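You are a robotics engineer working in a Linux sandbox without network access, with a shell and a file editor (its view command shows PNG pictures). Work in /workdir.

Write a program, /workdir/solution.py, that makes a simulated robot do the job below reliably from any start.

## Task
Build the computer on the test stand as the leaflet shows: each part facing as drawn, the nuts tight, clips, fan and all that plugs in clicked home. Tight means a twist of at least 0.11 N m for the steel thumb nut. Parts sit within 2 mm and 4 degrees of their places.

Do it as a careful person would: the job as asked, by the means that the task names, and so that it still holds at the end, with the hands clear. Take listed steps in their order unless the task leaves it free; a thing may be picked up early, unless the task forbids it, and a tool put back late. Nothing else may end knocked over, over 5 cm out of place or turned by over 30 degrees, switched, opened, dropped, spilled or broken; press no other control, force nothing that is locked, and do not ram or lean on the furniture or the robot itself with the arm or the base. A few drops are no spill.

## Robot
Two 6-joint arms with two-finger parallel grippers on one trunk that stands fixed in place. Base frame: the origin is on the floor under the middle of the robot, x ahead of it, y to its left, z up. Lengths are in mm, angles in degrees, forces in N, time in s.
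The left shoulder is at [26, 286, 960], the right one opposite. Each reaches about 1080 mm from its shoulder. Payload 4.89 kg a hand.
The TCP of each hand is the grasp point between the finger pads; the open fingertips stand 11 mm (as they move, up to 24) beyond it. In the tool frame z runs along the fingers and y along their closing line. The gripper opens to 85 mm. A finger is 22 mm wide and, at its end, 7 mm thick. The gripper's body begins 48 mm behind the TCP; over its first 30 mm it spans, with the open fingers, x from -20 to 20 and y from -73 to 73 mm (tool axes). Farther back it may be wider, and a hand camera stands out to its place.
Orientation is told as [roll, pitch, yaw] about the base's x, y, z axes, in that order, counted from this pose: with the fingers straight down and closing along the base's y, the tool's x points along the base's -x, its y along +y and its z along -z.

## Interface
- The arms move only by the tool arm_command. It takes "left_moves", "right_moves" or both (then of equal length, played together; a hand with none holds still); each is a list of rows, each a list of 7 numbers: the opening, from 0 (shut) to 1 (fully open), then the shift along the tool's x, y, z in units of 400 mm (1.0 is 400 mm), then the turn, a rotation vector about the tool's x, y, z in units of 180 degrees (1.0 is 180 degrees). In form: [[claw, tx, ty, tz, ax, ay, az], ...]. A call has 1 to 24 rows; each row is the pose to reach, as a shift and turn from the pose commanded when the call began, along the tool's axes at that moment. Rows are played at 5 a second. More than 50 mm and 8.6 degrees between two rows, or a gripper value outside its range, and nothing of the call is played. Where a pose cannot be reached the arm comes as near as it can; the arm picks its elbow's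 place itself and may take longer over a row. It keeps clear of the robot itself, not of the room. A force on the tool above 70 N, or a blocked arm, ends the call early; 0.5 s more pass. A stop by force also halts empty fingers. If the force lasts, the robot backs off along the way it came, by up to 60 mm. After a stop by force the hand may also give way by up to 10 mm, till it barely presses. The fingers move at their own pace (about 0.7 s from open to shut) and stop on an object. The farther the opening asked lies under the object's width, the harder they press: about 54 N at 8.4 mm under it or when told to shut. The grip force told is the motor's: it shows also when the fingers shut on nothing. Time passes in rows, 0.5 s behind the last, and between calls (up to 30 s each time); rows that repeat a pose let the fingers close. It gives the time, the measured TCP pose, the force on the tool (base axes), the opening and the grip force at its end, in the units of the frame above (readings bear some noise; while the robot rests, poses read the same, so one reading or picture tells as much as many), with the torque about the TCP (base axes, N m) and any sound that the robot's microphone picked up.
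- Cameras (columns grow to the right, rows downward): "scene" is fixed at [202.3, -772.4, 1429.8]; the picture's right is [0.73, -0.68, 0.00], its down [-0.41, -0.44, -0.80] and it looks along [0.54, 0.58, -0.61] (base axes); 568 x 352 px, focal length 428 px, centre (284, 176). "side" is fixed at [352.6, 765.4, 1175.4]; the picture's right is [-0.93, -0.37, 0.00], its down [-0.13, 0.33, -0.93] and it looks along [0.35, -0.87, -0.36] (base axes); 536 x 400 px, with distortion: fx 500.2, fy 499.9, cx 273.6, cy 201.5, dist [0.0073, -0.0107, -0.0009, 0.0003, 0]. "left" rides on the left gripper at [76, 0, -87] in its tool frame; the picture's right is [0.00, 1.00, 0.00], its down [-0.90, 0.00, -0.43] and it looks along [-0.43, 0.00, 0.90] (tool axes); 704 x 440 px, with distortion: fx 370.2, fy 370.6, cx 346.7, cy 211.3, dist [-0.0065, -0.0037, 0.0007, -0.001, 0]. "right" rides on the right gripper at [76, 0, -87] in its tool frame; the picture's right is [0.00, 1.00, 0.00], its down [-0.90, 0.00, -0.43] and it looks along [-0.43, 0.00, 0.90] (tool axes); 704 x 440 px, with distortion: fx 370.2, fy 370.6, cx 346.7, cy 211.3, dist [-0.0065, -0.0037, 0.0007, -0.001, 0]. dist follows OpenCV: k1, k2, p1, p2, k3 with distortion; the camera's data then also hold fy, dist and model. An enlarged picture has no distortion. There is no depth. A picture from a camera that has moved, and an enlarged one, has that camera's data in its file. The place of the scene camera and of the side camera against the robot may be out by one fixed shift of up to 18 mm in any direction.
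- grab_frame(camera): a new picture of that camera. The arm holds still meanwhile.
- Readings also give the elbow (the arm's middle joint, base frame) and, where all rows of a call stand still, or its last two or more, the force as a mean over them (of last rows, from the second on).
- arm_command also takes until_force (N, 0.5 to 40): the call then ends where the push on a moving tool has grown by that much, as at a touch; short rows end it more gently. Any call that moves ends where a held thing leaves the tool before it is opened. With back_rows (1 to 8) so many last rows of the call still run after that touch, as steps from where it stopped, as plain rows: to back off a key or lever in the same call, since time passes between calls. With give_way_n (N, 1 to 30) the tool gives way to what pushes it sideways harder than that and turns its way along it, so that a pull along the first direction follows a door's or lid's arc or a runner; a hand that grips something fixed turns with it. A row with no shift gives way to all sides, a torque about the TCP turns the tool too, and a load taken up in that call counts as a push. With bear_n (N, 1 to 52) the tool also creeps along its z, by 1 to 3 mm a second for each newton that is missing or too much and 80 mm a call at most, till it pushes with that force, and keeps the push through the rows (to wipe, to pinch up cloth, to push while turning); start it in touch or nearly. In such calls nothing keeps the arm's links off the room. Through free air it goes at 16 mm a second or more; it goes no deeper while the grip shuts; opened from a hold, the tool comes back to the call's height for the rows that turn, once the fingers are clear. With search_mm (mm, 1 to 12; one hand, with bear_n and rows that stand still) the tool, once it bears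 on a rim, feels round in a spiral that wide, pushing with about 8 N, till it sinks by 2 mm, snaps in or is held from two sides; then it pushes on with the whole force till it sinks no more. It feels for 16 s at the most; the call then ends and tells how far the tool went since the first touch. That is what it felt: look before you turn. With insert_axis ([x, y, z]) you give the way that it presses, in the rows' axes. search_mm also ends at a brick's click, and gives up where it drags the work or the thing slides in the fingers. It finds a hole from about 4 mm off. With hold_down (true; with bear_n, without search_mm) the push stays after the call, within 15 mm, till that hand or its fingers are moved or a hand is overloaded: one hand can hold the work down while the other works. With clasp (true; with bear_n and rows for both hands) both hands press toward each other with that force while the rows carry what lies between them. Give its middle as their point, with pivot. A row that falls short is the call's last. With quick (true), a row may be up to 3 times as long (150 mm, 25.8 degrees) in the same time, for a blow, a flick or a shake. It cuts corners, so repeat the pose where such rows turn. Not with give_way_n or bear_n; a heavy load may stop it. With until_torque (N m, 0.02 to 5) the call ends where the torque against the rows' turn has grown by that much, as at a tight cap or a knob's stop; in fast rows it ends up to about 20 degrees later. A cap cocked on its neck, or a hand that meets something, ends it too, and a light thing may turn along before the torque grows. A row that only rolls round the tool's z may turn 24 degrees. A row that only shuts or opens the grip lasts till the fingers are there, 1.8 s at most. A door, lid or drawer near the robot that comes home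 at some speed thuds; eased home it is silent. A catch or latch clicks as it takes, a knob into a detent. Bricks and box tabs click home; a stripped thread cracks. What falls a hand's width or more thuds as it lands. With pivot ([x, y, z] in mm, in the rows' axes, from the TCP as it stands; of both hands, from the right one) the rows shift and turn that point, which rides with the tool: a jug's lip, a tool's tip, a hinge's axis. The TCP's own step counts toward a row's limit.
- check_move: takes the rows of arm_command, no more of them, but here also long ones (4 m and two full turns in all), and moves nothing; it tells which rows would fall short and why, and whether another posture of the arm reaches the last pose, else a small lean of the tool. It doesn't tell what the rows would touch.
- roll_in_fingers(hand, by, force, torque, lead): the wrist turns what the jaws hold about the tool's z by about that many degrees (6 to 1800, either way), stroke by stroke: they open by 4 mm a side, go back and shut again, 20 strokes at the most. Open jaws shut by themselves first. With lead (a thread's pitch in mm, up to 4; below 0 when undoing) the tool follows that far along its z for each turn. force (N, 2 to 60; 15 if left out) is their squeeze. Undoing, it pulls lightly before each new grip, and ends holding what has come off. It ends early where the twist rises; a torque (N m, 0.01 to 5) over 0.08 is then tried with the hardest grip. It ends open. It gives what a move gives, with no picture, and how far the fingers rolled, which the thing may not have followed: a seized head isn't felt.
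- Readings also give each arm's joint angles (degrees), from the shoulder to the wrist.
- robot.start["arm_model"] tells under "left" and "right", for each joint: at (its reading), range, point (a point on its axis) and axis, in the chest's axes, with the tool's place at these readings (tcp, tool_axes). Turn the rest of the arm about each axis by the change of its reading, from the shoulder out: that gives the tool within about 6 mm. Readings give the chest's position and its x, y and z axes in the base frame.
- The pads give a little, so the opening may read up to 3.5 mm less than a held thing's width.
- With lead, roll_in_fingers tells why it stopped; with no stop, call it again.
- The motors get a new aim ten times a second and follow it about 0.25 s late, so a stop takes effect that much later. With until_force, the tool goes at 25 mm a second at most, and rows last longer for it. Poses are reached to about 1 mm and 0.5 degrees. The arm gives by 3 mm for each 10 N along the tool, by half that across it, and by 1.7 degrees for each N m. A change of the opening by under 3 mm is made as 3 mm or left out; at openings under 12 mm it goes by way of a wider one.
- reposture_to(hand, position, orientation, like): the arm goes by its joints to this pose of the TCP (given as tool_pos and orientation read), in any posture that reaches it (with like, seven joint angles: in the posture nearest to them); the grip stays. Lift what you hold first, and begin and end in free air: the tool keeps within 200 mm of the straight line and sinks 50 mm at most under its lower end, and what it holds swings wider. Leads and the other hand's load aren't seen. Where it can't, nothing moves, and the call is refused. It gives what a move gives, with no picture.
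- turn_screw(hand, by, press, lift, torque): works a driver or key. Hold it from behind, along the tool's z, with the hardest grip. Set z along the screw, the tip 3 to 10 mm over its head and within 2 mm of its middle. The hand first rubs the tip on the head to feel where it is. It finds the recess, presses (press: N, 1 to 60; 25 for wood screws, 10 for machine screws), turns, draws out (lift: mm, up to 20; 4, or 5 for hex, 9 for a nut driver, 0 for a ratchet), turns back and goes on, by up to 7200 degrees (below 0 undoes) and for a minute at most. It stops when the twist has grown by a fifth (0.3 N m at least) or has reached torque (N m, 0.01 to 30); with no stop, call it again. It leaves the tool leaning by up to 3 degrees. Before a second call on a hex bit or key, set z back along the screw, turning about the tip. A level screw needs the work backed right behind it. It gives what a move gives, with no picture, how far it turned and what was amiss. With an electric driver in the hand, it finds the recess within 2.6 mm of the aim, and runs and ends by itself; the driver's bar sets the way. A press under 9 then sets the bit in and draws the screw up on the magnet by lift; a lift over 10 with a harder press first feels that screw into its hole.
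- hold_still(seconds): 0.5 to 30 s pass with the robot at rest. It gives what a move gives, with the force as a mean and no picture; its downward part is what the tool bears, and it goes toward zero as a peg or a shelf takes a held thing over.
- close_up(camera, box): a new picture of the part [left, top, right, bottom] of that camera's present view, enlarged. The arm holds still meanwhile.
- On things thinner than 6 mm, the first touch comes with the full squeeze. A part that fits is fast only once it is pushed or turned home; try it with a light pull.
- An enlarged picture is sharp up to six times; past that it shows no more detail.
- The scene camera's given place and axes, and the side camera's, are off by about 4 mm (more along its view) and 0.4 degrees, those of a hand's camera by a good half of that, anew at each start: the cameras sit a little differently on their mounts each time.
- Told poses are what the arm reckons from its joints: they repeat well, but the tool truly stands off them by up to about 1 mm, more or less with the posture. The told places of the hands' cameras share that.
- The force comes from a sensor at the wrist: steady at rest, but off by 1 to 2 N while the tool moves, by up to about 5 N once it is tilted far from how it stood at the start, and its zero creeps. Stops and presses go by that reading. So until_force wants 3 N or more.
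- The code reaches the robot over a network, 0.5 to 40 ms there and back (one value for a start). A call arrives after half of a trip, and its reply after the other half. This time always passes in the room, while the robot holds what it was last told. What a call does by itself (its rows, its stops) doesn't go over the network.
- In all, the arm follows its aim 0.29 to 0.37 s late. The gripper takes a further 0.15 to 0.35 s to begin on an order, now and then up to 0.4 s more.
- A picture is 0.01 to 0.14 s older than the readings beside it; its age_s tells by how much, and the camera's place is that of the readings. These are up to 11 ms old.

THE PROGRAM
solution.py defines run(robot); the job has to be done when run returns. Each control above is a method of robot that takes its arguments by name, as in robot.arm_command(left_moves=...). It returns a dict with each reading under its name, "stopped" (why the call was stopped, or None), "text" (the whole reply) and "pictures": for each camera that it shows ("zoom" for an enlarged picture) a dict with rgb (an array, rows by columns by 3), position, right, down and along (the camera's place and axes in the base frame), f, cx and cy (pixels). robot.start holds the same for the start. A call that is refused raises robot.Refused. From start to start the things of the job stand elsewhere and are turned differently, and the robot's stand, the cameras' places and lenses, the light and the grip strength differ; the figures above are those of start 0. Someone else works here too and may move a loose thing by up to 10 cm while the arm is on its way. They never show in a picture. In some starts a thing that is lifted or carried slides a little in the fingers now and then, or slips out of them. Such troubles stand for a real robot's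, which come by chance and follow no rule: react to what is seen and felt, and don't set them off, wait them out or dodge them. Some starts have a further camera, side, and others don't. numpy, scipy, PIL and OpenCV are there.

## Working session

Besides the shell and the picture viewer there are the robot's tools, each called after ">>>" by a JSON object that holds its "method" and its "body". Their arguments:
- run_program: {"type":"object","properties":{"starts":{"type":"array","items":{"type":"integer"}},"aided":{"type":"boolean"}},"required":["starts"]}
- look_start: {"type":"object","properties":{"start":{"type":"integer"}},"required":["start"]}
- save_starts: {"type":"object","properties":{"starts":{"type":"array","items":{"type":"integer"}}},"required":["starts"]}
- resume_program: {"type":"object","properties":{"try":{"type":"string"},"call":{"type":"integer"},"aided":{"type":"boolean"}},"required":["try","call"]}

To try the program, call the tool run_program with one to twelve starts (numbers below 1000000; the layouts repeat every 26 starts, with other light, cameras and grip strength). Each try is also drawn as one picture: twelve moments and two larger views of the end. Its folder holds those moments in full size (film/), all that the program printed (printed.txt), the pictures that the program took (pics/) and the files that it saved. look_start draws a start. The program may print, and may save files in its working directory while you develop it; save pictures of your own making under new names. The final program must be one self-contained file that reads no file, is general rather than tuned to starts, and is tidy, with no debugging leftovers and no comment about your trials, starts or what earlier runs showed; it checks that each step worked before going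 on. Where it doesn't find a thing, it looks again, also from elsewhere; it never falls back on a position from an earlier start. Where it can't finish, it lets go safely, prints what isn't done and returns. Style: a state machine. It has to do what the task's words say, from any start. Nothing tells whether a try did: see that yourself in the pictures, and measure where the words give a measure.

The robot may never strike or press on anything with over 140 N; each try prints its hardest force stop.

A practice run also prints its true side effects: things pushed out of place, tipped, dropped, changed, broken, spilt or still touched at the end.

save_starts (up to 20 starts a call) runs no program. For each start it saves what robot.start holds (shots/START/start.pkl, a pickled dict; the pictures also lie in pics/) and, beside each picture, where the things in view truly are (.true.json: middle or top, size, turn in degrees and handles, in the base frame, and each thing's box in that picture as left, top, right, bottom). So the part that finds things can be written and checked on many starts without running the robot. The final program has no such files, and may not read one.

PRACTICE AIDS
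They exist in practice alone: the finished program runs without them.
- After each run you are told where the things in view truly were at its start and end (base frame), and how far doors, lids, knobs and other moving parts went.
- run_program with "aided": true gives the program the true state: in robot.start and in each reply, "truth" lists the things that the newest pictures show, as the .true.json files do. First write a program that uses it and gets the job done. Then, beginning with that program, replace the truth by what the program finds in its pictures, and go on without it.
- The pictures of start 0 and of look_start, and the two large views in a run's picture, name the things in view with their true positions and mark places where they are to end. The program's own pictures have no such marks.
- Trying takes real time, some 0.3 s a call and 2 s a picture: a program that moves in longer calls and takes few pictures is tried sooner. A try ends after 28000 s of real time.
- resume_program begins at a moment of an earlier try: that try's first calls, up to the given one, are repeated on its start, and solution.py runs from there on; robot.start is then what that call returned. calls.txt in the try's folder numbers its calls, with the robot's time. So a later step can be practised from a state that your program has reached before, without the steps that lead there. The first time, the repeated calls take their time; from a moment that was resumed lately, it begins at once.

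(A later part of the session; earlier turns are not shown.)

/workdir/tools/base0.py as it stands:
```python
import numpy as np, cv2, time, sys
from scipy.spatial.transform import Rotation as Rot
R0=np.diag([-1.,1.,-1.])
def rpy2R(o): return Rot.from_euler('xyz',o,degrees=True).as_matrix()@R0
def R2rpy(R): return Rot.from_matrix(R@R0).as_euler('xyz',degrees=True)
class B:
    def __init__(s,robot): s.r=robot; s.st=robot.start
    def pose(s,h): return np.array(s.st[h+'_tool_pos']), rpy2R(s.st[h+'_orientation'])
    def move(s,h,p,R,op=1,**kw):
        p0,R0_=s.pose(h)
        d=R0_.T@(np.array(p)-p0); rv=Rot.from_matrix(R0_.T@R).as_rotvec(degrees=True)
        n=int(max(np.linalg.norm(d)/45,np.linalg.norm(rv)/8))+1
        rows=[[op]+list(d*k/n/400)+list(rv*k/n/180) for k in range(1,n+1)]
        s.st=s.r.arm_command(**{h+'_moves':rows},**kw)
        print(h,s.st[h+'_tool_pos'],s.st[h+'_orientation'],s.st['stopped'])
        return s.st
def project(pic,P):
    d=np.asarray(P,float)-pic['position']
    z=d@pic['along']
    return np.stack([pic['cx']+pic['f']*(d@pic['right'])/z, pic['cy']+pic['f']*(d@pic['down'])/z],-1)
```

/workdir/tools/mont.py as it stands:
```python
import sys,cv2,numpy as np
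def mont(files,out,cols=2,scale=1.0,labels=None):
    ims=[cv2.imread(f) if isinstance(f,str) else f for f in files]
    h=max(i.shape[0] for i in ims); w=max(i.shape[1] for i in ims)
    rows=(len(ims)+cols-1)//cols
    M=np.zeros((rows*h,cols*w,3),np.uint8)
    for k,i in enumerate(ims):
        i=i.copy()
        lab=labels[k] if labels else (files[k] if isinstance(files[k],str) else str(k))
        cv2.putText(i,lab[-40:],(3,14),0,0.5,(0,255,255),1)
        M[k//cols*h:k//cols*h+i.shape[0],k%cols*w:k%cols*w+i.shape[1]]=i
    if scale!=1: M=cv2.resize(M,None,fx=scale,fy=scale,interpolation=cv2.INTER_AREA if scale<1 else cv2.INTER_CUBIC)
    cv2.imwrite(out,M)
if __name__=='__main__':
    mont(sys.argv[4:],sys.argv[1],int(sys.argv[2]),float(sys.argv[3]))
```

View /workdir/v/a.png

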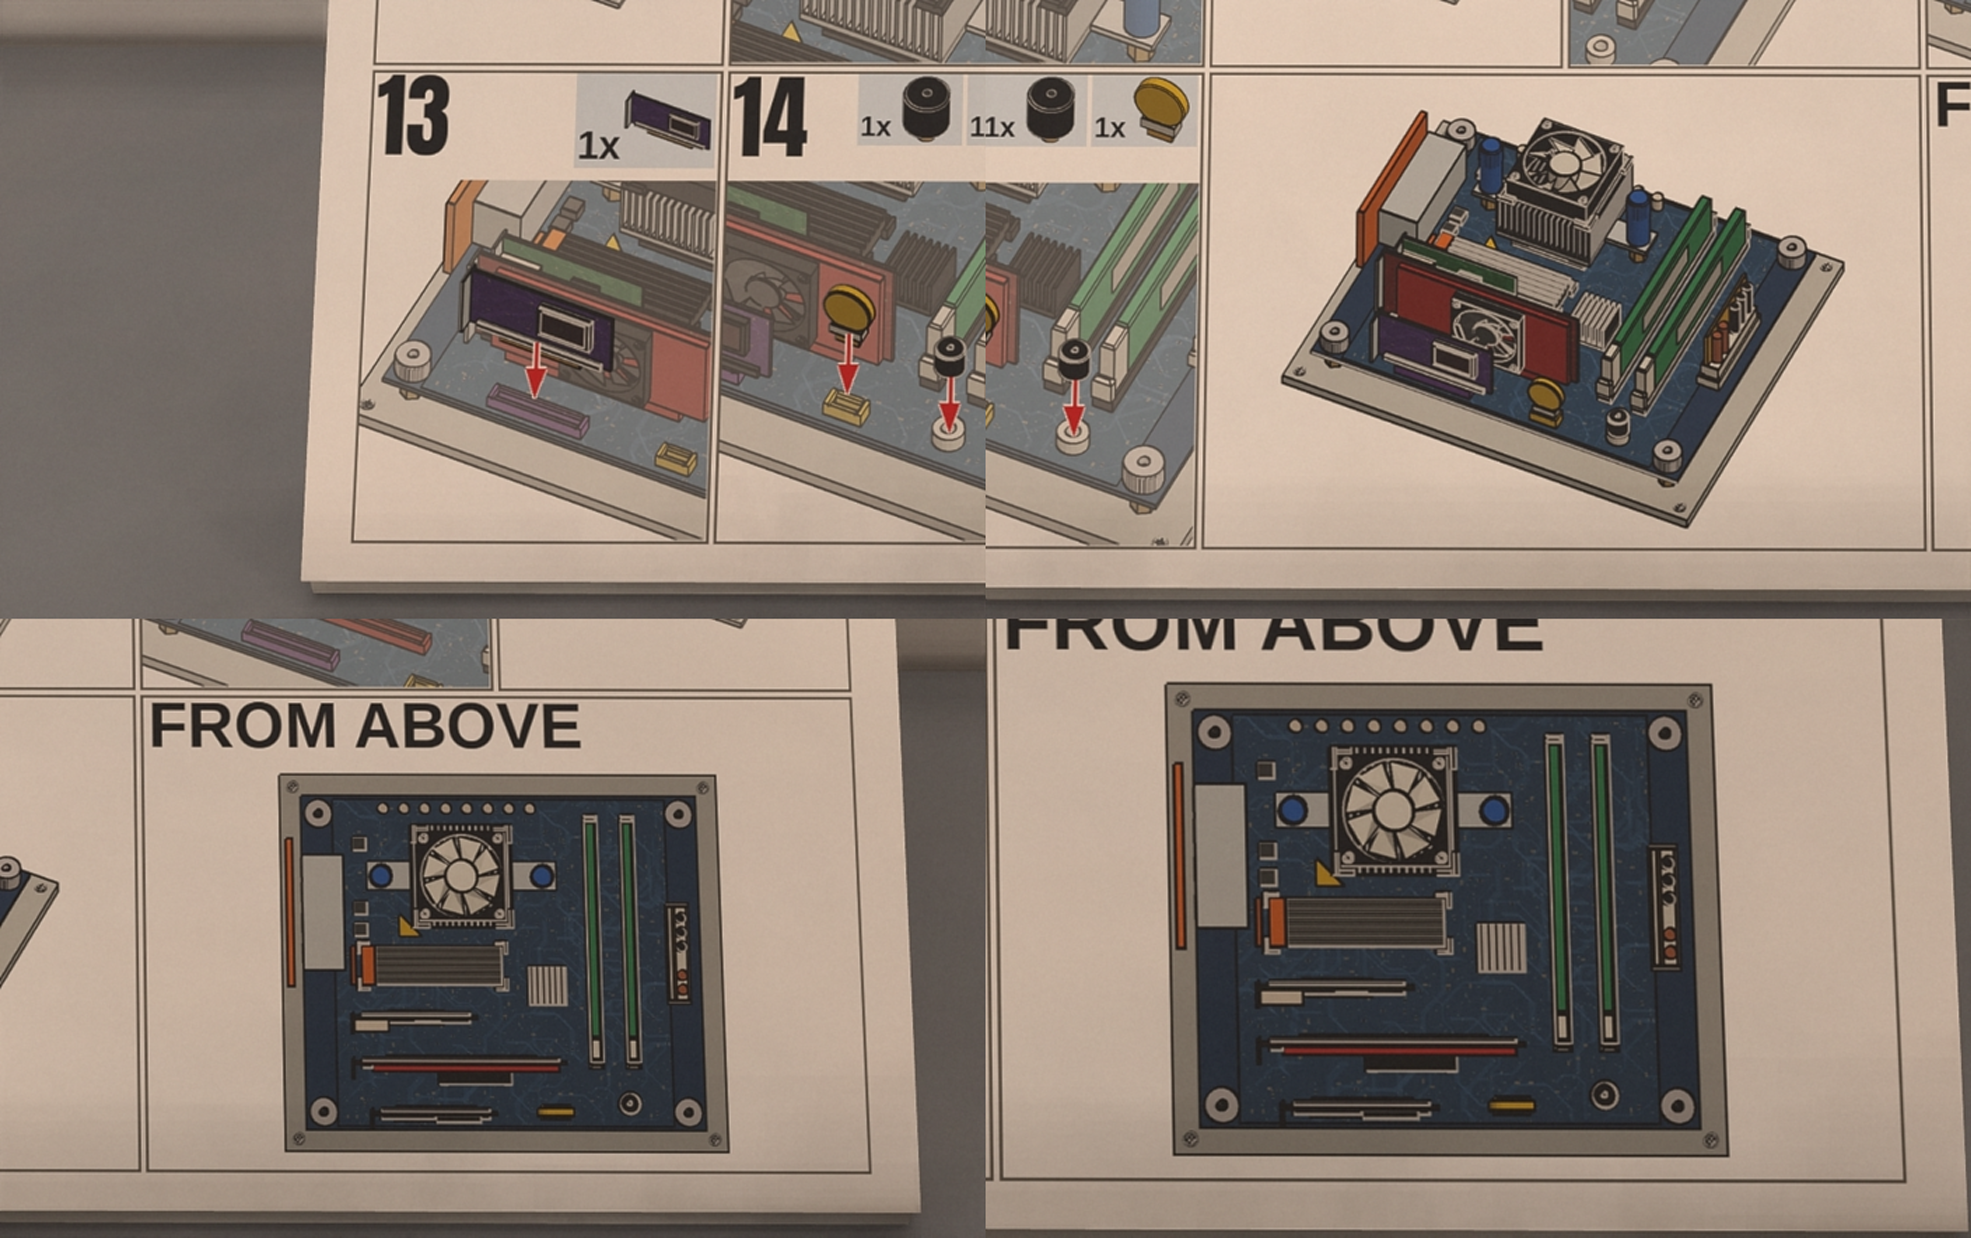

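```bash
cd /workdir; python3 - <<'E'
import json,pickle
from collections import defaultdict
D=defaultdict(list)
for s in list(range(28))+[52]:
    d=json.load(open(f'/workdir/shots/{s}/pics/000_scene.true.json'))
    for t in d['things']: D[t['name']].append((s,t))
    st=pickle.load(open(f'shots/{s}/start.pkl','rb'))
    if s<8 or s>25: print(s,st['left_tool_pos'],st['right_tool_pos'],st['chest position'],{c:(p['rgb'].shape[:2],p['f']) for c,p in st['pictures'].items()})
for n,L in D.items():
    print(n, '; '.join(f"{s}:{int(t['centre'][0])},{int(t['centre'][1])},{int(t['centre'][2])} y{int(t['yaw'])} t{t['tilt']}" for s,t in L if not(n=='steel thumb nut' and t['tilt']==0) and not (n=='cooler clip' and t['tilt']==90 and t['centre'][2] in (746,752)) and not (n[0]=='d' and s>0 and t['centre'][0]==890 and t['centre'][1] in(-453,-491) and t['yaw']==-90)))
E
```

```text
0 [581.0, 149.3, 1006.6] [522.3, -333.8, 1075.4] [0.0, 0.1, 959.9] {'scene': ((352, 568), 427.6), 'right': ((440, 704), 370.2), 'left': ((440, 704), 370.2), 'side': ((400, 536), 500.2)}
1 [583.5, 157.7, 1064.9] [647.9, -447.1, 1066.2] [-0.1, -0.1, 959.9] {'scene': ((352, 568), 483.6), 'right': ((440, 704), 370.2), 'left': ((440, 704), 370.2), 'side': ((400, 536), 481.9)}
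2 [548.3, 114.7, 1023.2] [615.6, -390.7, 1004.8] [-0.0, -0.1, 960.2] {'scene': ((352, 568), 456.5), 'right': ((440, 704), 370.2), 'left': ((440, 704), 370.2), 'side': ((400, 536), 453.1)}
3 [600.8, 180.4, 1031.6] [564.8, -333.7, 1012.2] [0.1, -0.1, 959.8] {'scene': ((352, 568), 358.5), 'right': ((440, 704), 370.2), 'left': ((440, 704), 370.2), 'side': ((400, 536), 533.9)}
4 [592.7, 295.9, 1059.7] [519.9, -209.0, 1068.0] [-0.0, 0.1, 960.0] {'scene': ((352, 568), 413.7), 'right': ((440, 704), 370.2), 'left': ((440, 704), 370.2), 'side': ((400, 536), 513.7)}
5 [639.5, 254.9, 1086.3] [557.8, -274.9, 1040.6] [0.0, 0.0, 960.0] {'scene': ((352, 568), 465.3), 'right': ((440, 704), 370.2), 'left': ((440, 704), 370.2), 'side': ((400, 536), 483.2)}
6 [527.9, 187.8, 1100.9] [688.5, -346.6, 1016.1] [-0.0, -0.1, 959.9] {'scene': ((352, 568), 309.2), 'right': ((440, 704), 370.2), 'left': ((440, 704), 370.2), 'side': ((400, 536), 489.8)}
7 [546.5, 125.0, 1087.3] [673.8, -341.3, 1018.4] [-0.1, -0.1, 960.0] {'scene': ((352, 568), 335.0), 'right': ((440, 704), 370.2), 'left': ((440, 704), 370.2), 'side': ((400, 536), 505.6)}
26 [526.0, 194.5, 1049.7] [684.2, -358.9, 1052.5] [-0.1, 0.0, 960.0] {'scene': ((352, 568), 351.4), 'right': ((440, 704), 370.2), 'left': ((440, 704), 370.2), 'side': ((400, 536), 515.6)}
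27 [551.5, 103.7, 1060.4] [551.1, -331.6, 1056.4] [-0.1, 0.1, 960.1] {'scene': ((352, 568), 374.1), 'right': ((440, 704), 370.2), 'left': ((440, 704), 370.2), 'side': ((400, 536), 533.9)}
52 [551.3, 100.2, 1074.9] [492.8, -356.9, 1021.3] [-0.1, -0.1, 960.1] {'scene': ((352, 568), 366.5), 'right': ((440, 704), 370.2), 'left': ((440, 704), 370.2), 'side': ((400, 536), 478.8)}
mainboard 0:836,263,766 y94 t5; 1:866,203,769 y-90 t0; 2:885,155,769 y-90 t0; 3:883,263,766 y-180 t7; 4:885,155,769 y-90 t0; 5:933,248,769 y99 t0; 6:924,251,768 y-74 t5; 7:975,203,769 y116 t0; 8:873,128,769 y-94 t0; 9:440,827,765 y134 t5; 10:932,245,767 y99 t6; 11:885,155,769 y-90 t0; 12:871,164,769 y-96 t0; 13:876,173,769 y-92 t0; 14:885,155,769 y-90 t0; 15:844,227,769 y78 t1; 16:951,278,767 y17 t6; 17:885,282,765 y168 t5; 18:908,215,769 y-174 t4; 19:873,121,769 y-87 t0; 20:885,155,769 y-90 t0; 21:921,285,768 y-13 t6; 22:976,295,768 y3 t7; 23:906,260,768 y-68 t5; 24:885,155,769 y-90 t0; 25:969,275,770 y-13 t7; 26:836,263,766 y94 t5; 27:866,203,769 y-90 t0; 52:836,263,766 y94 t5
processor 0:699,20,756 y1 t0; 1:711,21,756 y15 t0; 2:690,4,756 y-3 t0; 3:697,-3,756 y5 t0; 4:698,21,756 y27 t0; 5:694,-4,756 y19 t0; 6:701,3,756 y-9 t0; 7:762,-52,756 y-16 t0; 8:689,-21,756 y-26 t0; 9:488,511,756 y52 t0; 10:669,18,756 y-9 t0; 11:702,12,756 y4 t0; 12:716,13,756 y0 t0; 13:665,5,756 y-16 t0; 14:684,13,756 y-7 t0; 15:738,50,756 y19 t0; 16:671,12,756 y-9 t0; 17:721,2,756 y-24 t0; 18:706,9,756 y-4 t0; 19:706,24,756 y5 t0; 20:657,32,756 y-6 t0; 21:693,9,756 y11 t0; 22:673,5,756 y-19 t0; 23:711,23,756 y-1 t0; 24:713,30,756 y-4 t0; 25:710,3,756 y4 t0; 26:699,20,756 y1 t0; 27:711,21,756 y15 t0; 52:699,20,756 y1 t0
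finned cooler 0:685,-168,758 y89 t0; 1:680,-163,758 y-180 t0; 2:663,-100,758 y-90 t0; 3:693,-106,758 y-92 t0; 4:654,-88,758 y-142 t0; 5:687,-108,758 y-81 t0; 6:691,-134,758 y-170 t0; 7:728,-181,758 y175 t0; 8:647,-134,758 y146 t0; 9:547,425,758 y174 t0; 10:685,-98,758 y-79 t0; 11:669,-91,758 y54 t0; 12:680,-88,758 y-101 t0; 13:712,-105,758 y-87 t0; 14:694,-106,758 y-91 t0; 15:682,-290,758 y-97 t0; 16:686,-103,758 y-92 t0; 17:684,-162,758 y-85 t0; 18:690,-100,758 y-86 t0; 19:653,-111,758 y101 t0; 20:670,-75,758 y2 t0; 21:683,-96,758 y-117 t0; 22:702,-102,758 y-105 t0; 23:695,-106,758 y-86 t0; 24:690,-100,758 y-86 t0; 25:719,-109,758 y53 t0; 26:685,-168,758 y89 t0; 27:680,-163,758 y-180 t0; 52:685,-168,758 y89 t0
steel thumb nut 3:767,75,747 y-75 t90; 25:638,242,747 y-114 t90
storage stick 0:693,-298,745 y-86 t0; 1:648,-66,745 y-102 t0; 2:701,-306,745 y-92 t0; 3:680,-366,745 y91 t0; 4:700,-337,745 y-78 t0; 5:663,-348,745 y-100 t0; 6:679,-358,745 y30 t0; 7:709,-437,745 y177 t0; 8:685,-299,745 y101 t0; 9:1088,266,745 y-73 t0; 10:663,-394,745 y-113 t0; 11:652,-375,745 y-97 t0; 12:661,-357,745 y108 t0; 13:667,-317,745 y-110 t0; 14:685,-226,745 y91 t0; 15:674,-448,745 y-78 t0; 16:687,-202,745 y29 t0; 17:675,-411,745 y-162 t0; 18:677,-479,745 y-112 t0; 19:669,-273,745 y-172 t0; 20:674,-409,745 y88 t0; 21:697,-431,745 y-112 t0; 22:685,-359,745 y-83 t0; 23:677,-272,745 y-12 t0; 24:669,-305,745 y-57 t0; 25:699,-422,745 y-80 t0; 26:693,-298,745 y-86 t0; 27:648,-66,745 y-102 t0; 52:693,-298,745 y-86 t0
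cooler clip 9:584,597,751 y-180 t108; 13:781,18,750 y110 t102; 13:753,-17,750 y-155 t105; 20:838,15,750 y134 t104
cooler fan 0:676,-454,747 y30 t0; 1:672,-414,747 y-155 t0; 2:675,-208,747 y158 t0; 3:682,-245,747 y139 t0; 4:684,-194,747 y-79 t0; 5:663,-242,747 y-83 t0; 6:685,-228,747 y-98 t0; 7:722,-329,747 y14 t0; 8:650,-443,747 y-92 t0; 9:629,271,747 y-51 t0; 10:674,-246,747 y-94 t0; 11:682,-220,747 y-122 t0; 12:681,-209,747 y-161 t0; 13:711,-204,747 y-7 t0; 14:688,-322,747 y94 t0; 15:680,-176,747 y-145 t0; 16:678,-460,747 y101 t0; 17:670,-274,747 y16 t0; 18:668,-349,747 y99 t0; 19:690,-215,747 y-96 t0; 20:695,-198,747 y13 t0; 21:683,-279,747 y127 t0; 22:715,-217,747 y1 t0; 23:654,-210,747 y86 t0; 24:696,-206,747 y-81 t0; 25:678,-284,747 y-54 t0; 26:677,-454,747 y30 t0; 27:672,-414,747 y-155 t0; 52:677,-454,747 y30 t0
desktop memory module 0:890,-453,764 y-90 t0; 0:890,-491,764 y-90 t0; 7:940,-503,764 y-90 t0; 7:940,-541,764 y-90 t0; 9:929,306,764 y-41 t0; 9:957,281,764 y-41 t0; 11:844,-472,764 y-87 t0; 11:846,-510,764 y-87 t0; 19:864,-483,764 y-87 t0; 19:866,-521,764 y-87 t0; 22:877,-460,764 y-90 t0; 22:877,-498,764 y-90 t0
power module 0:924,-538,745 y-109 t96; 1:706,-329,745 y37 t96; 2:662,-407,745 y160 t96; 3:652,-366,749 y-179 t107; 4:949,-259,748 y-90 t105; 5:669,-434,745 y56 t96; 6:1073,-397,745 y164 t96; 7:833,-603,745 y125 t96; 8:662,-526,745 y170 t96; 9:1109,358,745 y68 t96; 10:784,-559,745 y-108 t96; 11:885,-230,751 y-30 t96; 12:1041,-412,745 y-102 t96; 13:680,-466,745 y166 t96; 14:777,-182,751 y100 t96; 15:1069,-469,745 y124 t96; 16:897,-555,745 y-152 t96; 17:894,-541,745 y14 t96; 18:674,-254,745 y82 t96; 19:834,-193,751 y-114 t96; 20:934,-76,751 y-69 t96; 21:768,-253,748 y-90 t82; 22:989,-378,745 y82 t96; 23:870,-226,751 y115 t96; 24:819,-549,745 y-96 t96;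 25:698,-465,752 y-80 t88; 26:924,-537,745 y-109 t96; 27:706,-329,745 y37 t96; 52:924,-537,745 y-109 t96
network card 0:1029,-461,744 y-151 t90; 1:934,-174,750 y-171 t90; 2:670,-545,744 y176 t90; 3:807,-175,750 y-136 t90; 4:700,-571,744 y-44 t90; 5:751,-219,745 y72 t90; 6:706,-454,749 y-56 t90; 7:911,-188,750 y-114 t90; 8:906,-141,750 y158 t90; 9:746,532,750 y-71 t90; 10:857,-213,750 y134 t90; 11:1002,-451,744 y-36 t90; 12:850,-108,750 y131 t90; 13:918,-254,747 y176 t74; 14:670,-429,744 y38 t90; 15:844,-273,754 y-156 t94; 16:834,-21,750 y-63 t90; 17:894,-85,750 y-84 t90; 18:892,-253,747 y162 t80; 19:742,-70,746 y86 t80; 20:893,-167,750 y-133 t90; 21:893,-212,750 y-16 t90; 22:783,-185,754 y-81 t90; 23:929,-80,750 y-80 t90; 24:677,-454,744 y-112 t90; 25:1076,-451,744 y-57 t90; 26:1029,-461,744 y-151 t90; 27:934,-174,750 y-171 t90; 52:1029,-461,744 y-151 t90
graphics card 0:719,-553,748 y-20 t90; 1:725,-271,757 y-2 t53; 2:816,-142,754 y93 t90; 3:855,-577,748 y-27 t90; 4:1039,-420,748 y87 t90; 5:757,-561,748 y11 t90; 6:729,-548,748 y172 t90; 7:917,-104,754 y-176 t90; 8:941,-352,777 y-90 t0; 9:705,367,758 y-161 t70; 10:712,-523,749 y-89 t94; 11:890,-369,777 y-87 t0; 12:858,-576,748 y58 t90; 13:697,-355,750 y52 t85; 14:917,-242,754 y-80 t90; 15:793,-114,754 y-125 t90; 16:656,-335,748 y-120 t90; 17:941,-352,777 y-90 t0; 18:881,-111,754 y129 t90; 19:634,-371,748 y-106 t90; 20:1097,-455,748 y-132 t90; 21:882,-103,754 y99 t90; 22:888,-212,754 y27 t90; 23:892,-622,748 y-134 t90; 24:822,-173,754 y162 t90; 25:941,-352,777 y-90 t0; 26:720,-553,748 y-20 t90; 27:725,-271,757 y-2 t53; 52:720,-553,748 y-20 t90
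diagnostic card 8:655,-380,744 y174 t90
```

```bash
cd /workdir; python3 tools/mont.py v/a.png 3 1 shots/{9,10,11,12,13,14,15,16,17}/pics/000_scene.png; python3 tools/mont.py v/b.png 3 1 shots/{18,19,20,21,22,23,24,25,35}/pics/000_scene.png 2>/dev/null || python3 tools/mont.py v/b.png 3 1 shots/{18,19,20,21,22,23,24,25}/pics/000_scene.png; python3 tools/mont.py v/c.png 2 1 shots/9/pics/000_{left,right,side,scene}.png
```

```text
(no output)
```

View /workdir/v/a.png

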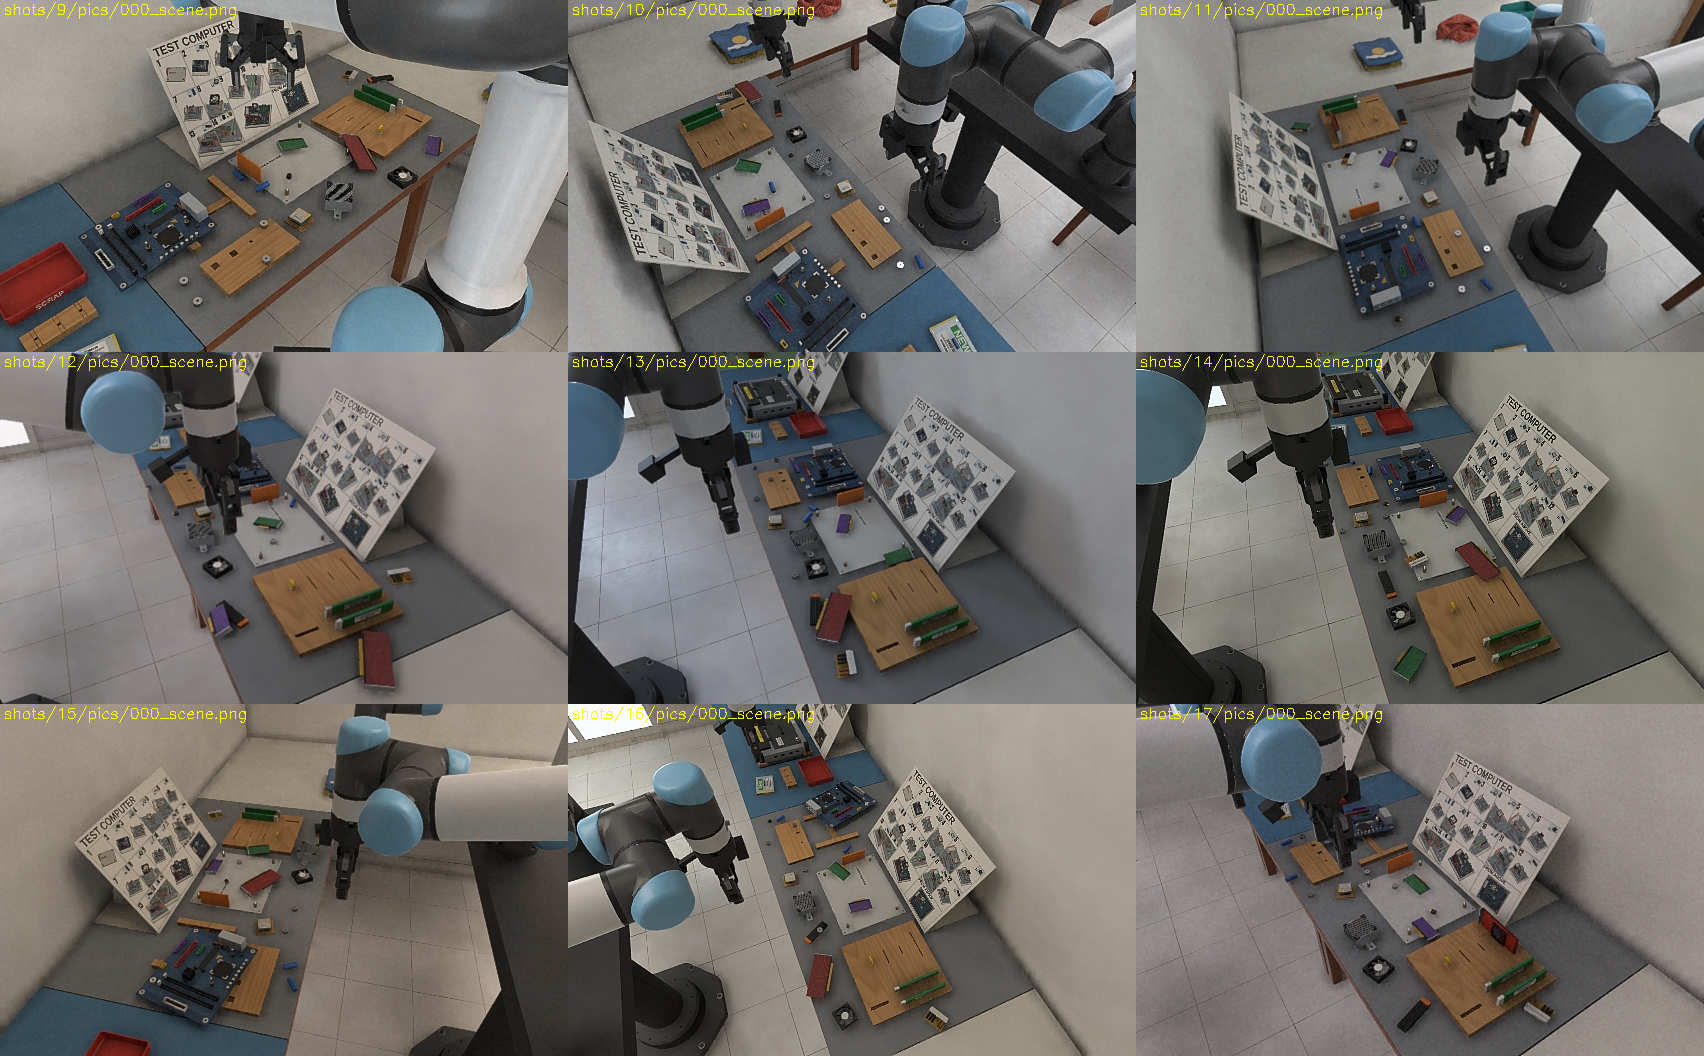

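View /workdir/v/c.png

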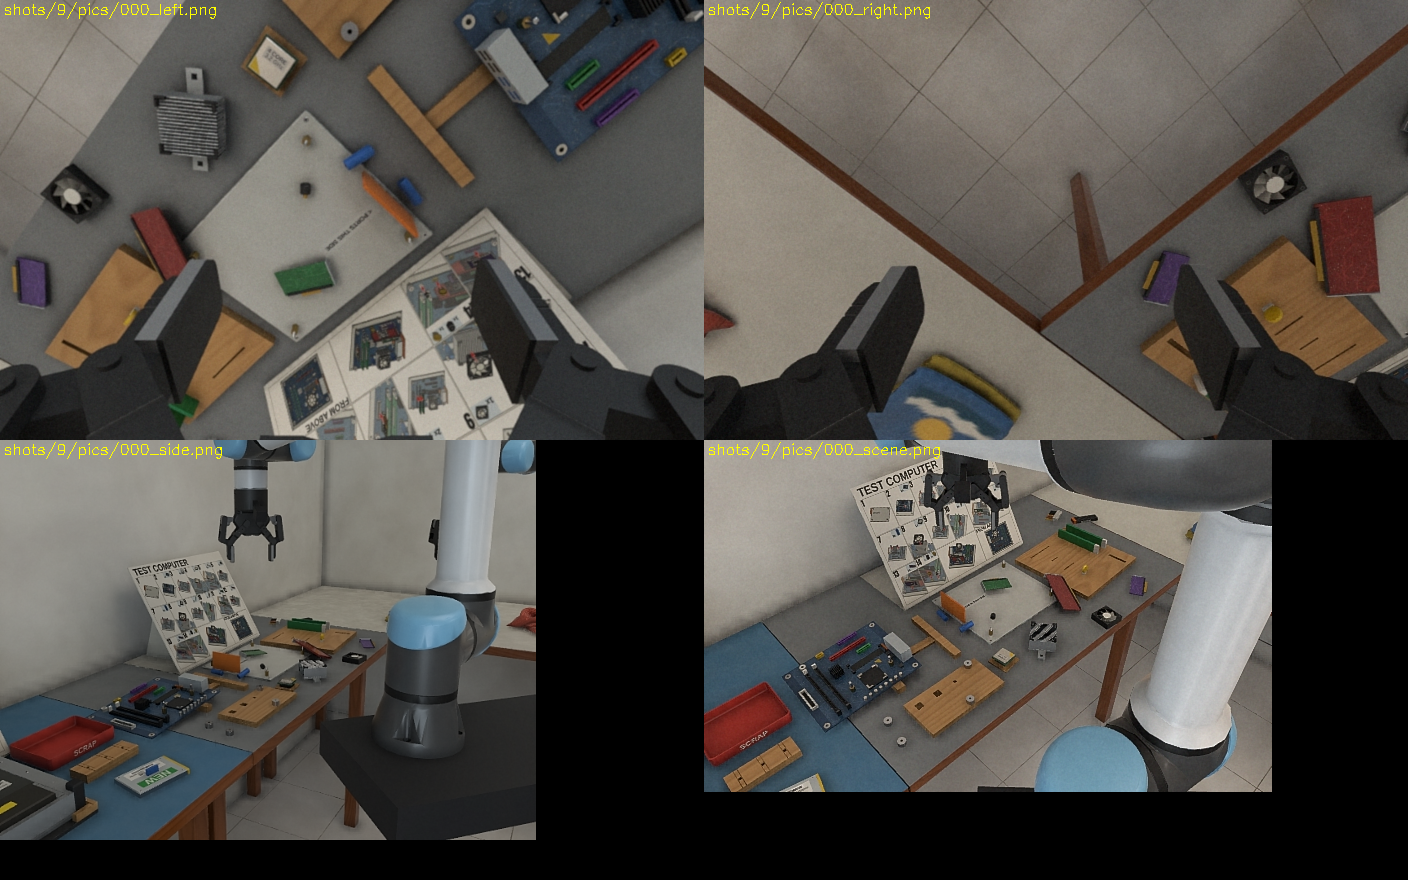

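```bash
cd /workdir
cat tools/base0.py > solution.py; cat >> solution.py <<'E'
def run(robot):
    t0=time.time()
    b=B(robot)
    T=robot.start['truth']
    d=[t for t in T if t['name'].startswith('desktop')]
    a=np.radians(d[0]['yaw']+90); Rz=Rot.from_euler('z',a).as_matrix()
    c=np.mean([t['centre'] for t in d],0)
    W=lambda p: Rz@(np.array(p,float)-[890,-472,764])+c
    for h,ys in (('left',(260,20)),('right',(-480,-220))):
        for y in ys:
            b.move(h,W([800,y,1030]),Rz@rpy2R([0,15,0]))
            robot.grab_frame(camera=h)
        if h=='left': b.move(h,W([700,260,1030]),Rz@rpy2R([0,0,0]))
    print('wall',t0%10000,time.time()-t0)
E
```

```text
(no output)
```

>>> {"method": "run_program", "body": {"starts": [0,1,2,3], "aided": true}}

```text
start 0: the program ran to its end; ended at 10 s after 9 calls; force stops 0; side effects: none; picture: runs/007_start0/film.png
truly, at the start (base frame, mm): mainboard middle [836.0, 263.0, 766.0], turned 94.0 degrees; processor middle [699.0, 20.0, 756.0], turned 1.0 degrees; finned cooler middle [685.0, -168.0, 758.0], turned 89.0 degrees; steel thumb nut middle [649.0, 299.0, 745.0], turned 78.0 degrees; steel thumb nut middle [627.0, -105.0, 745.0], turned 45.0 degrees; steel thumb nut middle [637.0, 115.0, 745.0], turned 32.0 degrees; steel thumb nut middle [632.0, -62.0, 745.0], turned 166.0 degrees; storage stick middle [693.0, -298.0, 745.0], turned -86.0 degrees; cooler clip middle [807.0, -142.0, 752.0], turned 101.0 degrees; cooler clip middle [638.0, 160.0, 746.0], turned 169.0 degrees; cooler fan middle [676.0, -454.0, 747.0], turned 30.0 degrees; desktop memory module middle [890.0, -453.0, 764.0], turned -90.0 degrees; desktop memory module middle [890.0, -491.0, 764.0], turned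 -90.0 degrees; power module middle [924.0, -538.0, 745.0], turned -109.0 degrees; network card middle [1029.0, -461.0, 744.0], turned -151.0 degrees; graphics card middle [719.0, -553.0, 748.0], turned -20.0 degrees
truly, at the end (base frame, mm): mainboard middle [836.0, 263.0, 766.0], turned 94.0 degrees; processor middle [699.0, 20.0, 756.0], turned 1.0 degrees; finned cooler middle [685.0, -168.0, 758.0], turned 89.0 degrees; steel thumb nut middle [649.0, 299.0, 745.0], turned 78.0 degrees; steel thumb nut middle [627.0, -105.0, 745.0], turned 45.0 degrees; steel thumb nut middle [637.0, 115.0, 745.0], turned 32.0 degrees; steel thumb nut middle [632.0, -62.0, 745.0], turned 166.0 degrees; storage stick middle [693.0, -298.0, 745.0], turned -86.0 degrees; cooler clip middle [807.0, -142.0, 752.0], turned 101.0 degrees; cooler clip middle [638.0, 160.0, 746.0], turned 169.0 degrees; cooler fan middle [676.0, -454.0, 747.0], turned 30.0 degrees; desktop memory module middle [890.0, -453.0, 764.0], turned -90.0 degrees; desktop memory module middle [890.0, -491.0, 764.0], turned -90.0 degrees; power module middle [924.0, -538.0, 745.0], turned -109.0 degrees; network card middle [1029.0, -461.0, 744.0], turned -151.0 degrees; graphics card middle [719.0, -553.0, 748.0], turned -20.0 degrees
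left [799.9, 259.9, 1030.4] [-0.2, 14.8, -0.2] None
left [799.4, 120.2, 1028.8] [0.0, 14.9, -0.1] None
left [699.0, 260.6, 1030.2] [-0.2, -0.3, 0.2] None
right [799.3, -480.2, 1030.1] [0.2, 15.0, 0.1] None
right [800.9, -221.7, 1028.7] [-0.1, 14.9, 0.0] None
wall 7981.649243593216 7.084298849105835

start 1: the program ran to its end; ended at 9 s after 9 calls; force stops 0; side effects: none; picture: runs/007_start1/film.png
truly, at the start (base frame, mm): mainboard middle [866.0, 203.0, 769.0], turned -90.0 degrees; processor middle [711.0, 21.0, 756.0], turned 15.0 degrees; finned cooler middle [680.0, -163.0, 758.0], turned -180.0 degrees; steel thumb nut middle [663.0, 156.0, 757.0], turned 120.0 degrees; steel thumb nut middle [657.0, 288.0, 745.0], turned -19.0 degrees; steel thumb nut middle [744.0, 115.0, 757.0], turned 90.0 degrees; steel thumb nut middle [880.0, -108.0, 751.0], turned -22.0 degrees; storage stick middle [648.0, -66.0, 745.0], turned -102.0 degrees; cooler clip middle [778.0, 56.0, 746.0], turned -116.0 degrees; cooler clip middle [837.0, -191.0, 752.0], turned -97.0 degrees; cooler fan middle [672.0, -414.0, 747.0], turned -155.0 degrees; desktop memory module middle [890.0, -453.0, 764.0], turned -90.0 degrees; desktop memory module middle [890.0, -491.0, 764.0], turned -90.0 degrees; power module middle [706.0, -329.0, 745.0], turned 37.0 degrees; network card middle [934.0, -174.0, 750.0], turned -171.0 degrees; graphics card middle [725.0, -271.0, 757.0], turned -2.0 degrees
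truly, at the end (base frame, mm): mainboard middle [866.0, 203.0, 769.0], turned -90.0 degrees; processor middle [711.0, 21.0, 756.0], turned 15.0 degrees; finned cooler middle [680.0, -163.0, 758.0], turned -180.0 degrees; steel thumb nut middle [663.0, 156.0, 757.0], turned 120.0 degrees; steel thumb nut middle [657.0, 288.0, 745.0], turned -19.0 degrees; steel thumb nut middle [744.0, 115.0, 757.0], turned 90.0 degrees; steel thumb nut middle [880.0, -108.0, 751.0], turned -22.0 degrees; storage stick middle [648.0, -66.0, 745.0], turned -102.0 degrees; cooler clip middle [778.0, 56.0, 746.0], turned -116.0 degrees; cooler clip middle [837.0, -191.0, 752.0], turned -97.0 degrees; cooler fan middle [672.0, -414.0, 747.0], turned -155.0 degrees; desktop memory module middle [890.0, -453.0, 764.0], turned -90.0 degrees; desktop memory module middle [890.0, -491.0, 764.0], turned -90.0 degrees; power module middle [706.0, -329.0, 745.0], turned 37.0 degrees; network card middle [934.0, -174.0, 750.0], turned -171.0 degrees; graphics card middle [725.0, -271.0, 757.0], turned -2.0 degrees
left [800.1, 260.4, 1030.2] [-0.1, 15.0, 0.0] None
left [798.6, 118.8, 1028.6] [0.0, 14.9, 0.0] None
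left [700.1, 260.1, 1030.3] [-0.2, -0.2, 0.0] None
right [799.2, -479.5, 1030.0] [0.2, 15.1, 0.1] None
right [800.8, -220.9, 1029.0] [-0.2, 15.0, -0.1] None
wall 7982.460417032242 6.812796354293823

start 2: the program ran to its end; ended at 9 s after 9 calls; force stops 0; side effects: none; picture: runs/007_start2/film.png
truly, at the start (base frame, mm): mainboard middle [885.0, 155.0, 769.0], turned -90.0 degrees; processor middle [690.0, 4.0, 756.0], turned -3.0 degrees; finned cooler middle [663.0, -100.0, 758.0], turned -90.0 degrees; steel thumb nut middle [887.0, -117.0, 751.0], turned 159.0 degrees; steel thumb nut middle [767.0, 187.0, 745.0], turned -64.0 degrees; steel thumb nut middle [684.0, 327.0, 745.0], turned -120.0 degrees; steel thumb nut middle [627.0, 28.0, 745.0], turned 48.0 degrees; storage stick middle [701.0, -306.0, 745.0], turned -92.0 degrees; cooler clip middle [750.0, 29.0, 746.0], turned 65.0 degrees; cooler clip middle [768.0, 233.0, 746.0], turned -136.0 degrees; cooler fan middle [675.0, -208.0, 747.0], turned 158.0 degrees; desktop memory module middle [890.0, -453.0, 764.0], turned -90.0 degrees; desktop memory module middle [890.0, -491.0, 764.0], turned -90.0 degrees; power module middle [662.0, -407.0, 745.0], turned 160.0 degrees; network card middle [670.0, -545.0, 744.0], turned 176.0 degrees; graphics card middle [816.0, -142.0, 754.0], turned 93.0 degrees
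truly, at the end (base frame, mm): mainboard middle [885.0, 155.0, 769.0], turned -90.0 degrees; processor middle [690.0, 4.0, 756.0], turned -3.0 degrees; finned cooler middle [663.0, -100.0, 758.0], turned -90.0 degrees; steel thumb nut middle [887.0, -117.0, 751.0], turned 159.0 degrees; steel thumb nut middle [767.0, 187.0, 745.0], turned -64.0 degrees; steel thumb nut middle [684.0, 327.0, 745.0], turned -120.0 degrees; steel thumb nut middle [627.0, 28.0, 745.0], turned 48.0 degrees; storage stick middle [701.0, -306.0, 745.0], turned -92.0 degrees; cooler clip middle [750.0, 29.0, 746.0], turned 65.0 degrees; cooler clip middle [768.0, 233.0, 746.0], turned -136.0 degrees; cooler fan middle [675.0, -208.0, 747.0], turned 158.0 degrees; desktop memory module middle [890.0, -453.0, 764.0], turned -90.0 degrees; desktop memory module middle [890.0, -491.0, 764.0], turned -90.0 degrees; power module middle [662.0, -407.0, 745.0], turned 160.0 degrees; network card middle [670.0, -545.0, 744.0], turned 176.0 degrees; graphics card middle [816.0, -142.0, 754.0], turned 93.0 degrees
left [799.7, 260.2, 1030.2] [-0.3, 14.9, -0.2] None
left [798.8, 119.8, 1029.0] [0.2, 14.8, 0.0] None
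left [699.6, 260.9, 1029.9] [-0.1, -0.2, 0.1] None
right [800.1, -480.0, 1029.5] [-0.2, 15.0, 0.0] None
right [800.2, -219.4, 1030.7] [0.0, 14.8, 0.1] None
wall 7982.626880168915 6.659649848937988

start 3: the program ran to its end; ended at 9 s after 9 calls; force stops 0; side effects: none; picture: runs/007_start3/film.png
truly, at the start (base frame, mm): mainboard middle [883.0, 263.0, 766.0], turned -180.0 degrees; processor middle [697.0, -3.0, 756.0], turned 5.0 degrees; finned cooler middle [693.0, -106.0, 758.0], turned -92.0 degrees; steel thumb nut middle [767.0, 75.0, 747.0], turned -75.0 degrees; steel thumb nut middle [842.0, -42.0, 751.0], turned 102.0 degrees; steel thumb nut middle [909.0, -99.0, 751.0], turned 5.0 degrees; steel thumb nut middle [735.0, 289.0, 745.0], turned 105.0 degrees; storage stick middle [680.0, -366.0, 745.0], turned 91.0 degrees; cooler clip middle [685.0, 295.0, 746.0], turned 61.0 degrees; cooler clip middle [830.0, 40.0, 746.0], turned -111.0 degrees; cooler fan middle [682.0, -245.0, 747.0], turned 139.0 degrees; desktop memory module middle [890.0, -453.0, 764.0], turned -90.0 degrees; desktop memory module middle [890.0, -491.0, 764.0], turned -90.0 degrees; power module middle [652.0, -366.0, 749.0], turned -179.0 degrees; network card middle [807.0, -175.0, 750.0], turned -136.0 degrees; graphics card middle [855.0, -577.0, 748.0], turned -27.0 degrees
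truly, at the end (base frame, mm): mainboard middle [883.0, 263.0, 766.0], turned -180.0 degrees; processor middle [697.0, -3.0, 756.0], turned 5.0 degrees; finned cooler middle [693.0, -106.0, 758.0], turned -92.0 degrees; steel thumb nut middle [767.0, 75.0, 747.0], turned -75.0 degrees; steel thumb nut middle [842.0, -42.0, 751.0], turned 102.0 degrees; steel thumb nut middle [909.0, -99.0, 751.0], turned 5.0 degrees; steel thumb nut middle [735.0, 289.0, 745.0], turned 105.0 degrees; storage stick middle [680.0, -366.0, 745.0], turned 91.0 degrees; cooler clip middle [685.0, 295.0, 746.0], turned 61.0 degrees; cooler clip middle [830.0, 40.0, 746.0], turned -111.0 degrees; cooler fan middle [682.0, -245.0, 747.0], turned 139.0 degrees; desktop memory module middle [890.0, -453.0, 764.0], turned -90.0 degrees; desktop memory module middle [890.0, -491.0, 764.0], turned -90.0 degrees; power module middle [652.0, -366.0, 749.0], turned -179.0 degrees; network card middle [807.0, -175.0, 750.0], turned -136.0 degrees; graphics card middle [855.0, -577.0, 748.0], turned -27.0 degrees
left [800.4, 259.1, 1031.8] [0.0, 15.0, 0.0] None
left [798.3, 116.6, 1028.2] [0.0, 14.8, -0.1] None
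left [699.6, 260.1, 1029.9] [-0.1, -0.1, 0.1] None
right [799.0, -480.8, 1031.7] [0.1, 15.1, 0.2] None
right [801.5, -219.7, 1028.2] [-0.3, 15.0, -0.4] None
wall 7982.105236053467 7.122518539428711
```

```bash
cd /workdir; python3 tools/mont.py v/a.png 2 1 runs/007_start1/pics/00[1-9]*.png
```

```text
(no output)
```

View /workdir/v/a.png

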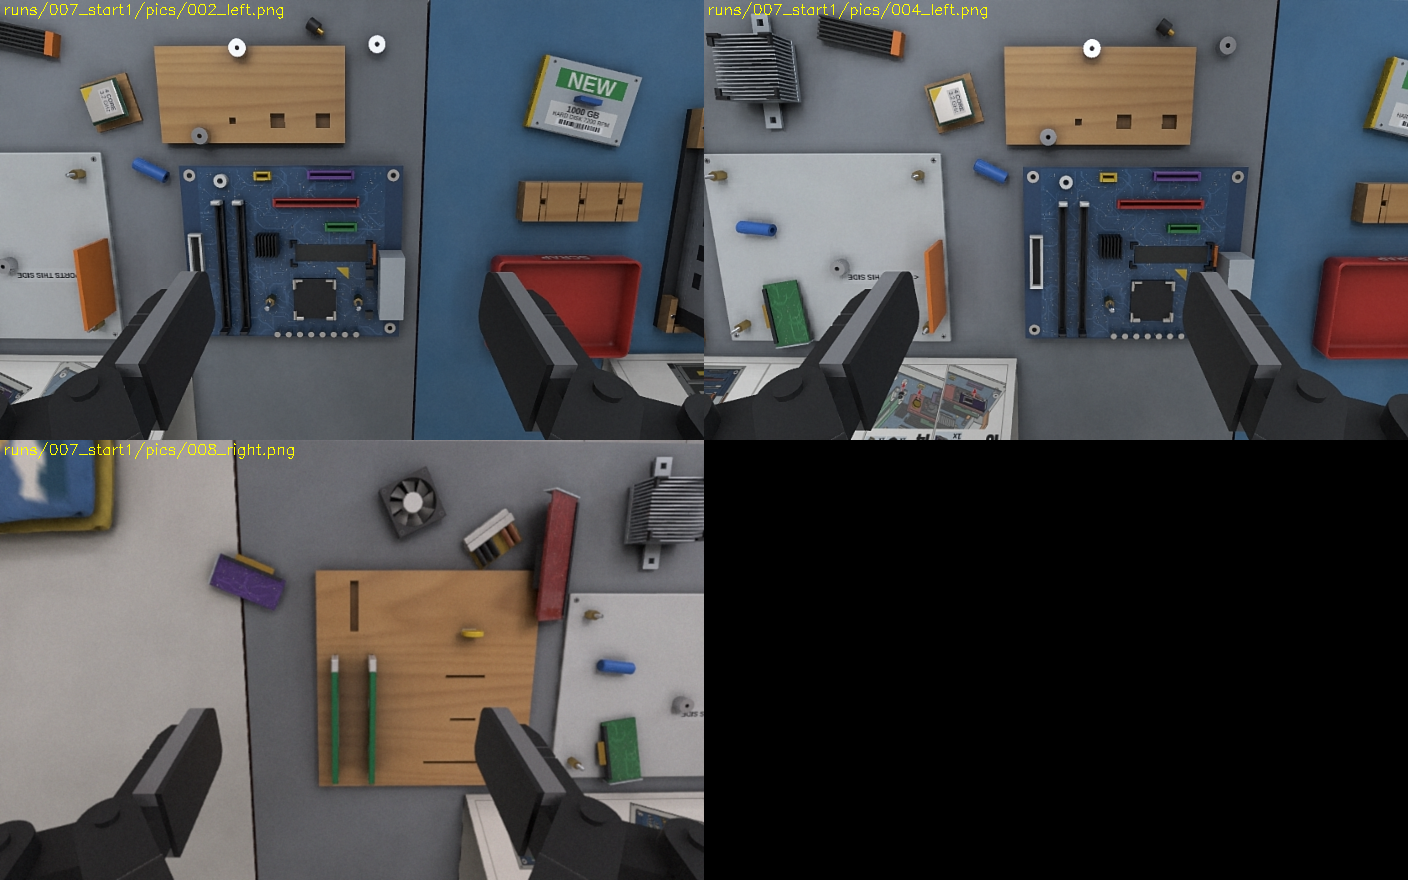

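```bash
cd /workdir; cat runs/007_start1/calls.txt; grep -n "ys" solution.py; cat tools/base0.py > solution.py; cat >> solution.py <<'E'
def run(robot):
    b=B(robot)
    b.move('right',[500,-500,1100],rpy2R([0,0,0]))
    for y in (260,20,20,-100,-200,-300):
        r=b.move('left',[800,y,1030],rpy2R([0,15,0]))
        print([l for l in r['text'].split('\n') if not l.startswith(('right_','chest'))][:1],r['left_joint angles'],[l for l in r['text'].split('\n') if not l.startswith(('right_','chest','left_','t:'))])
E
```

```text
1 1.9 s arm_command
2 2.0 s grab_frame
3 3.7 s arm_command
4 3.8 s grab_frame
5 5.6 s arm_command
6 7.2 s arm_command
7 7.2 s grab_frame
8 9.1 s arm_command
9 9.2 s grab_frame
1:import numpy as np, cv2, time, sys
29:    for h,ys in (('left',(260,20)),('right',(-480,-220))):
30:        for y in ys:
```

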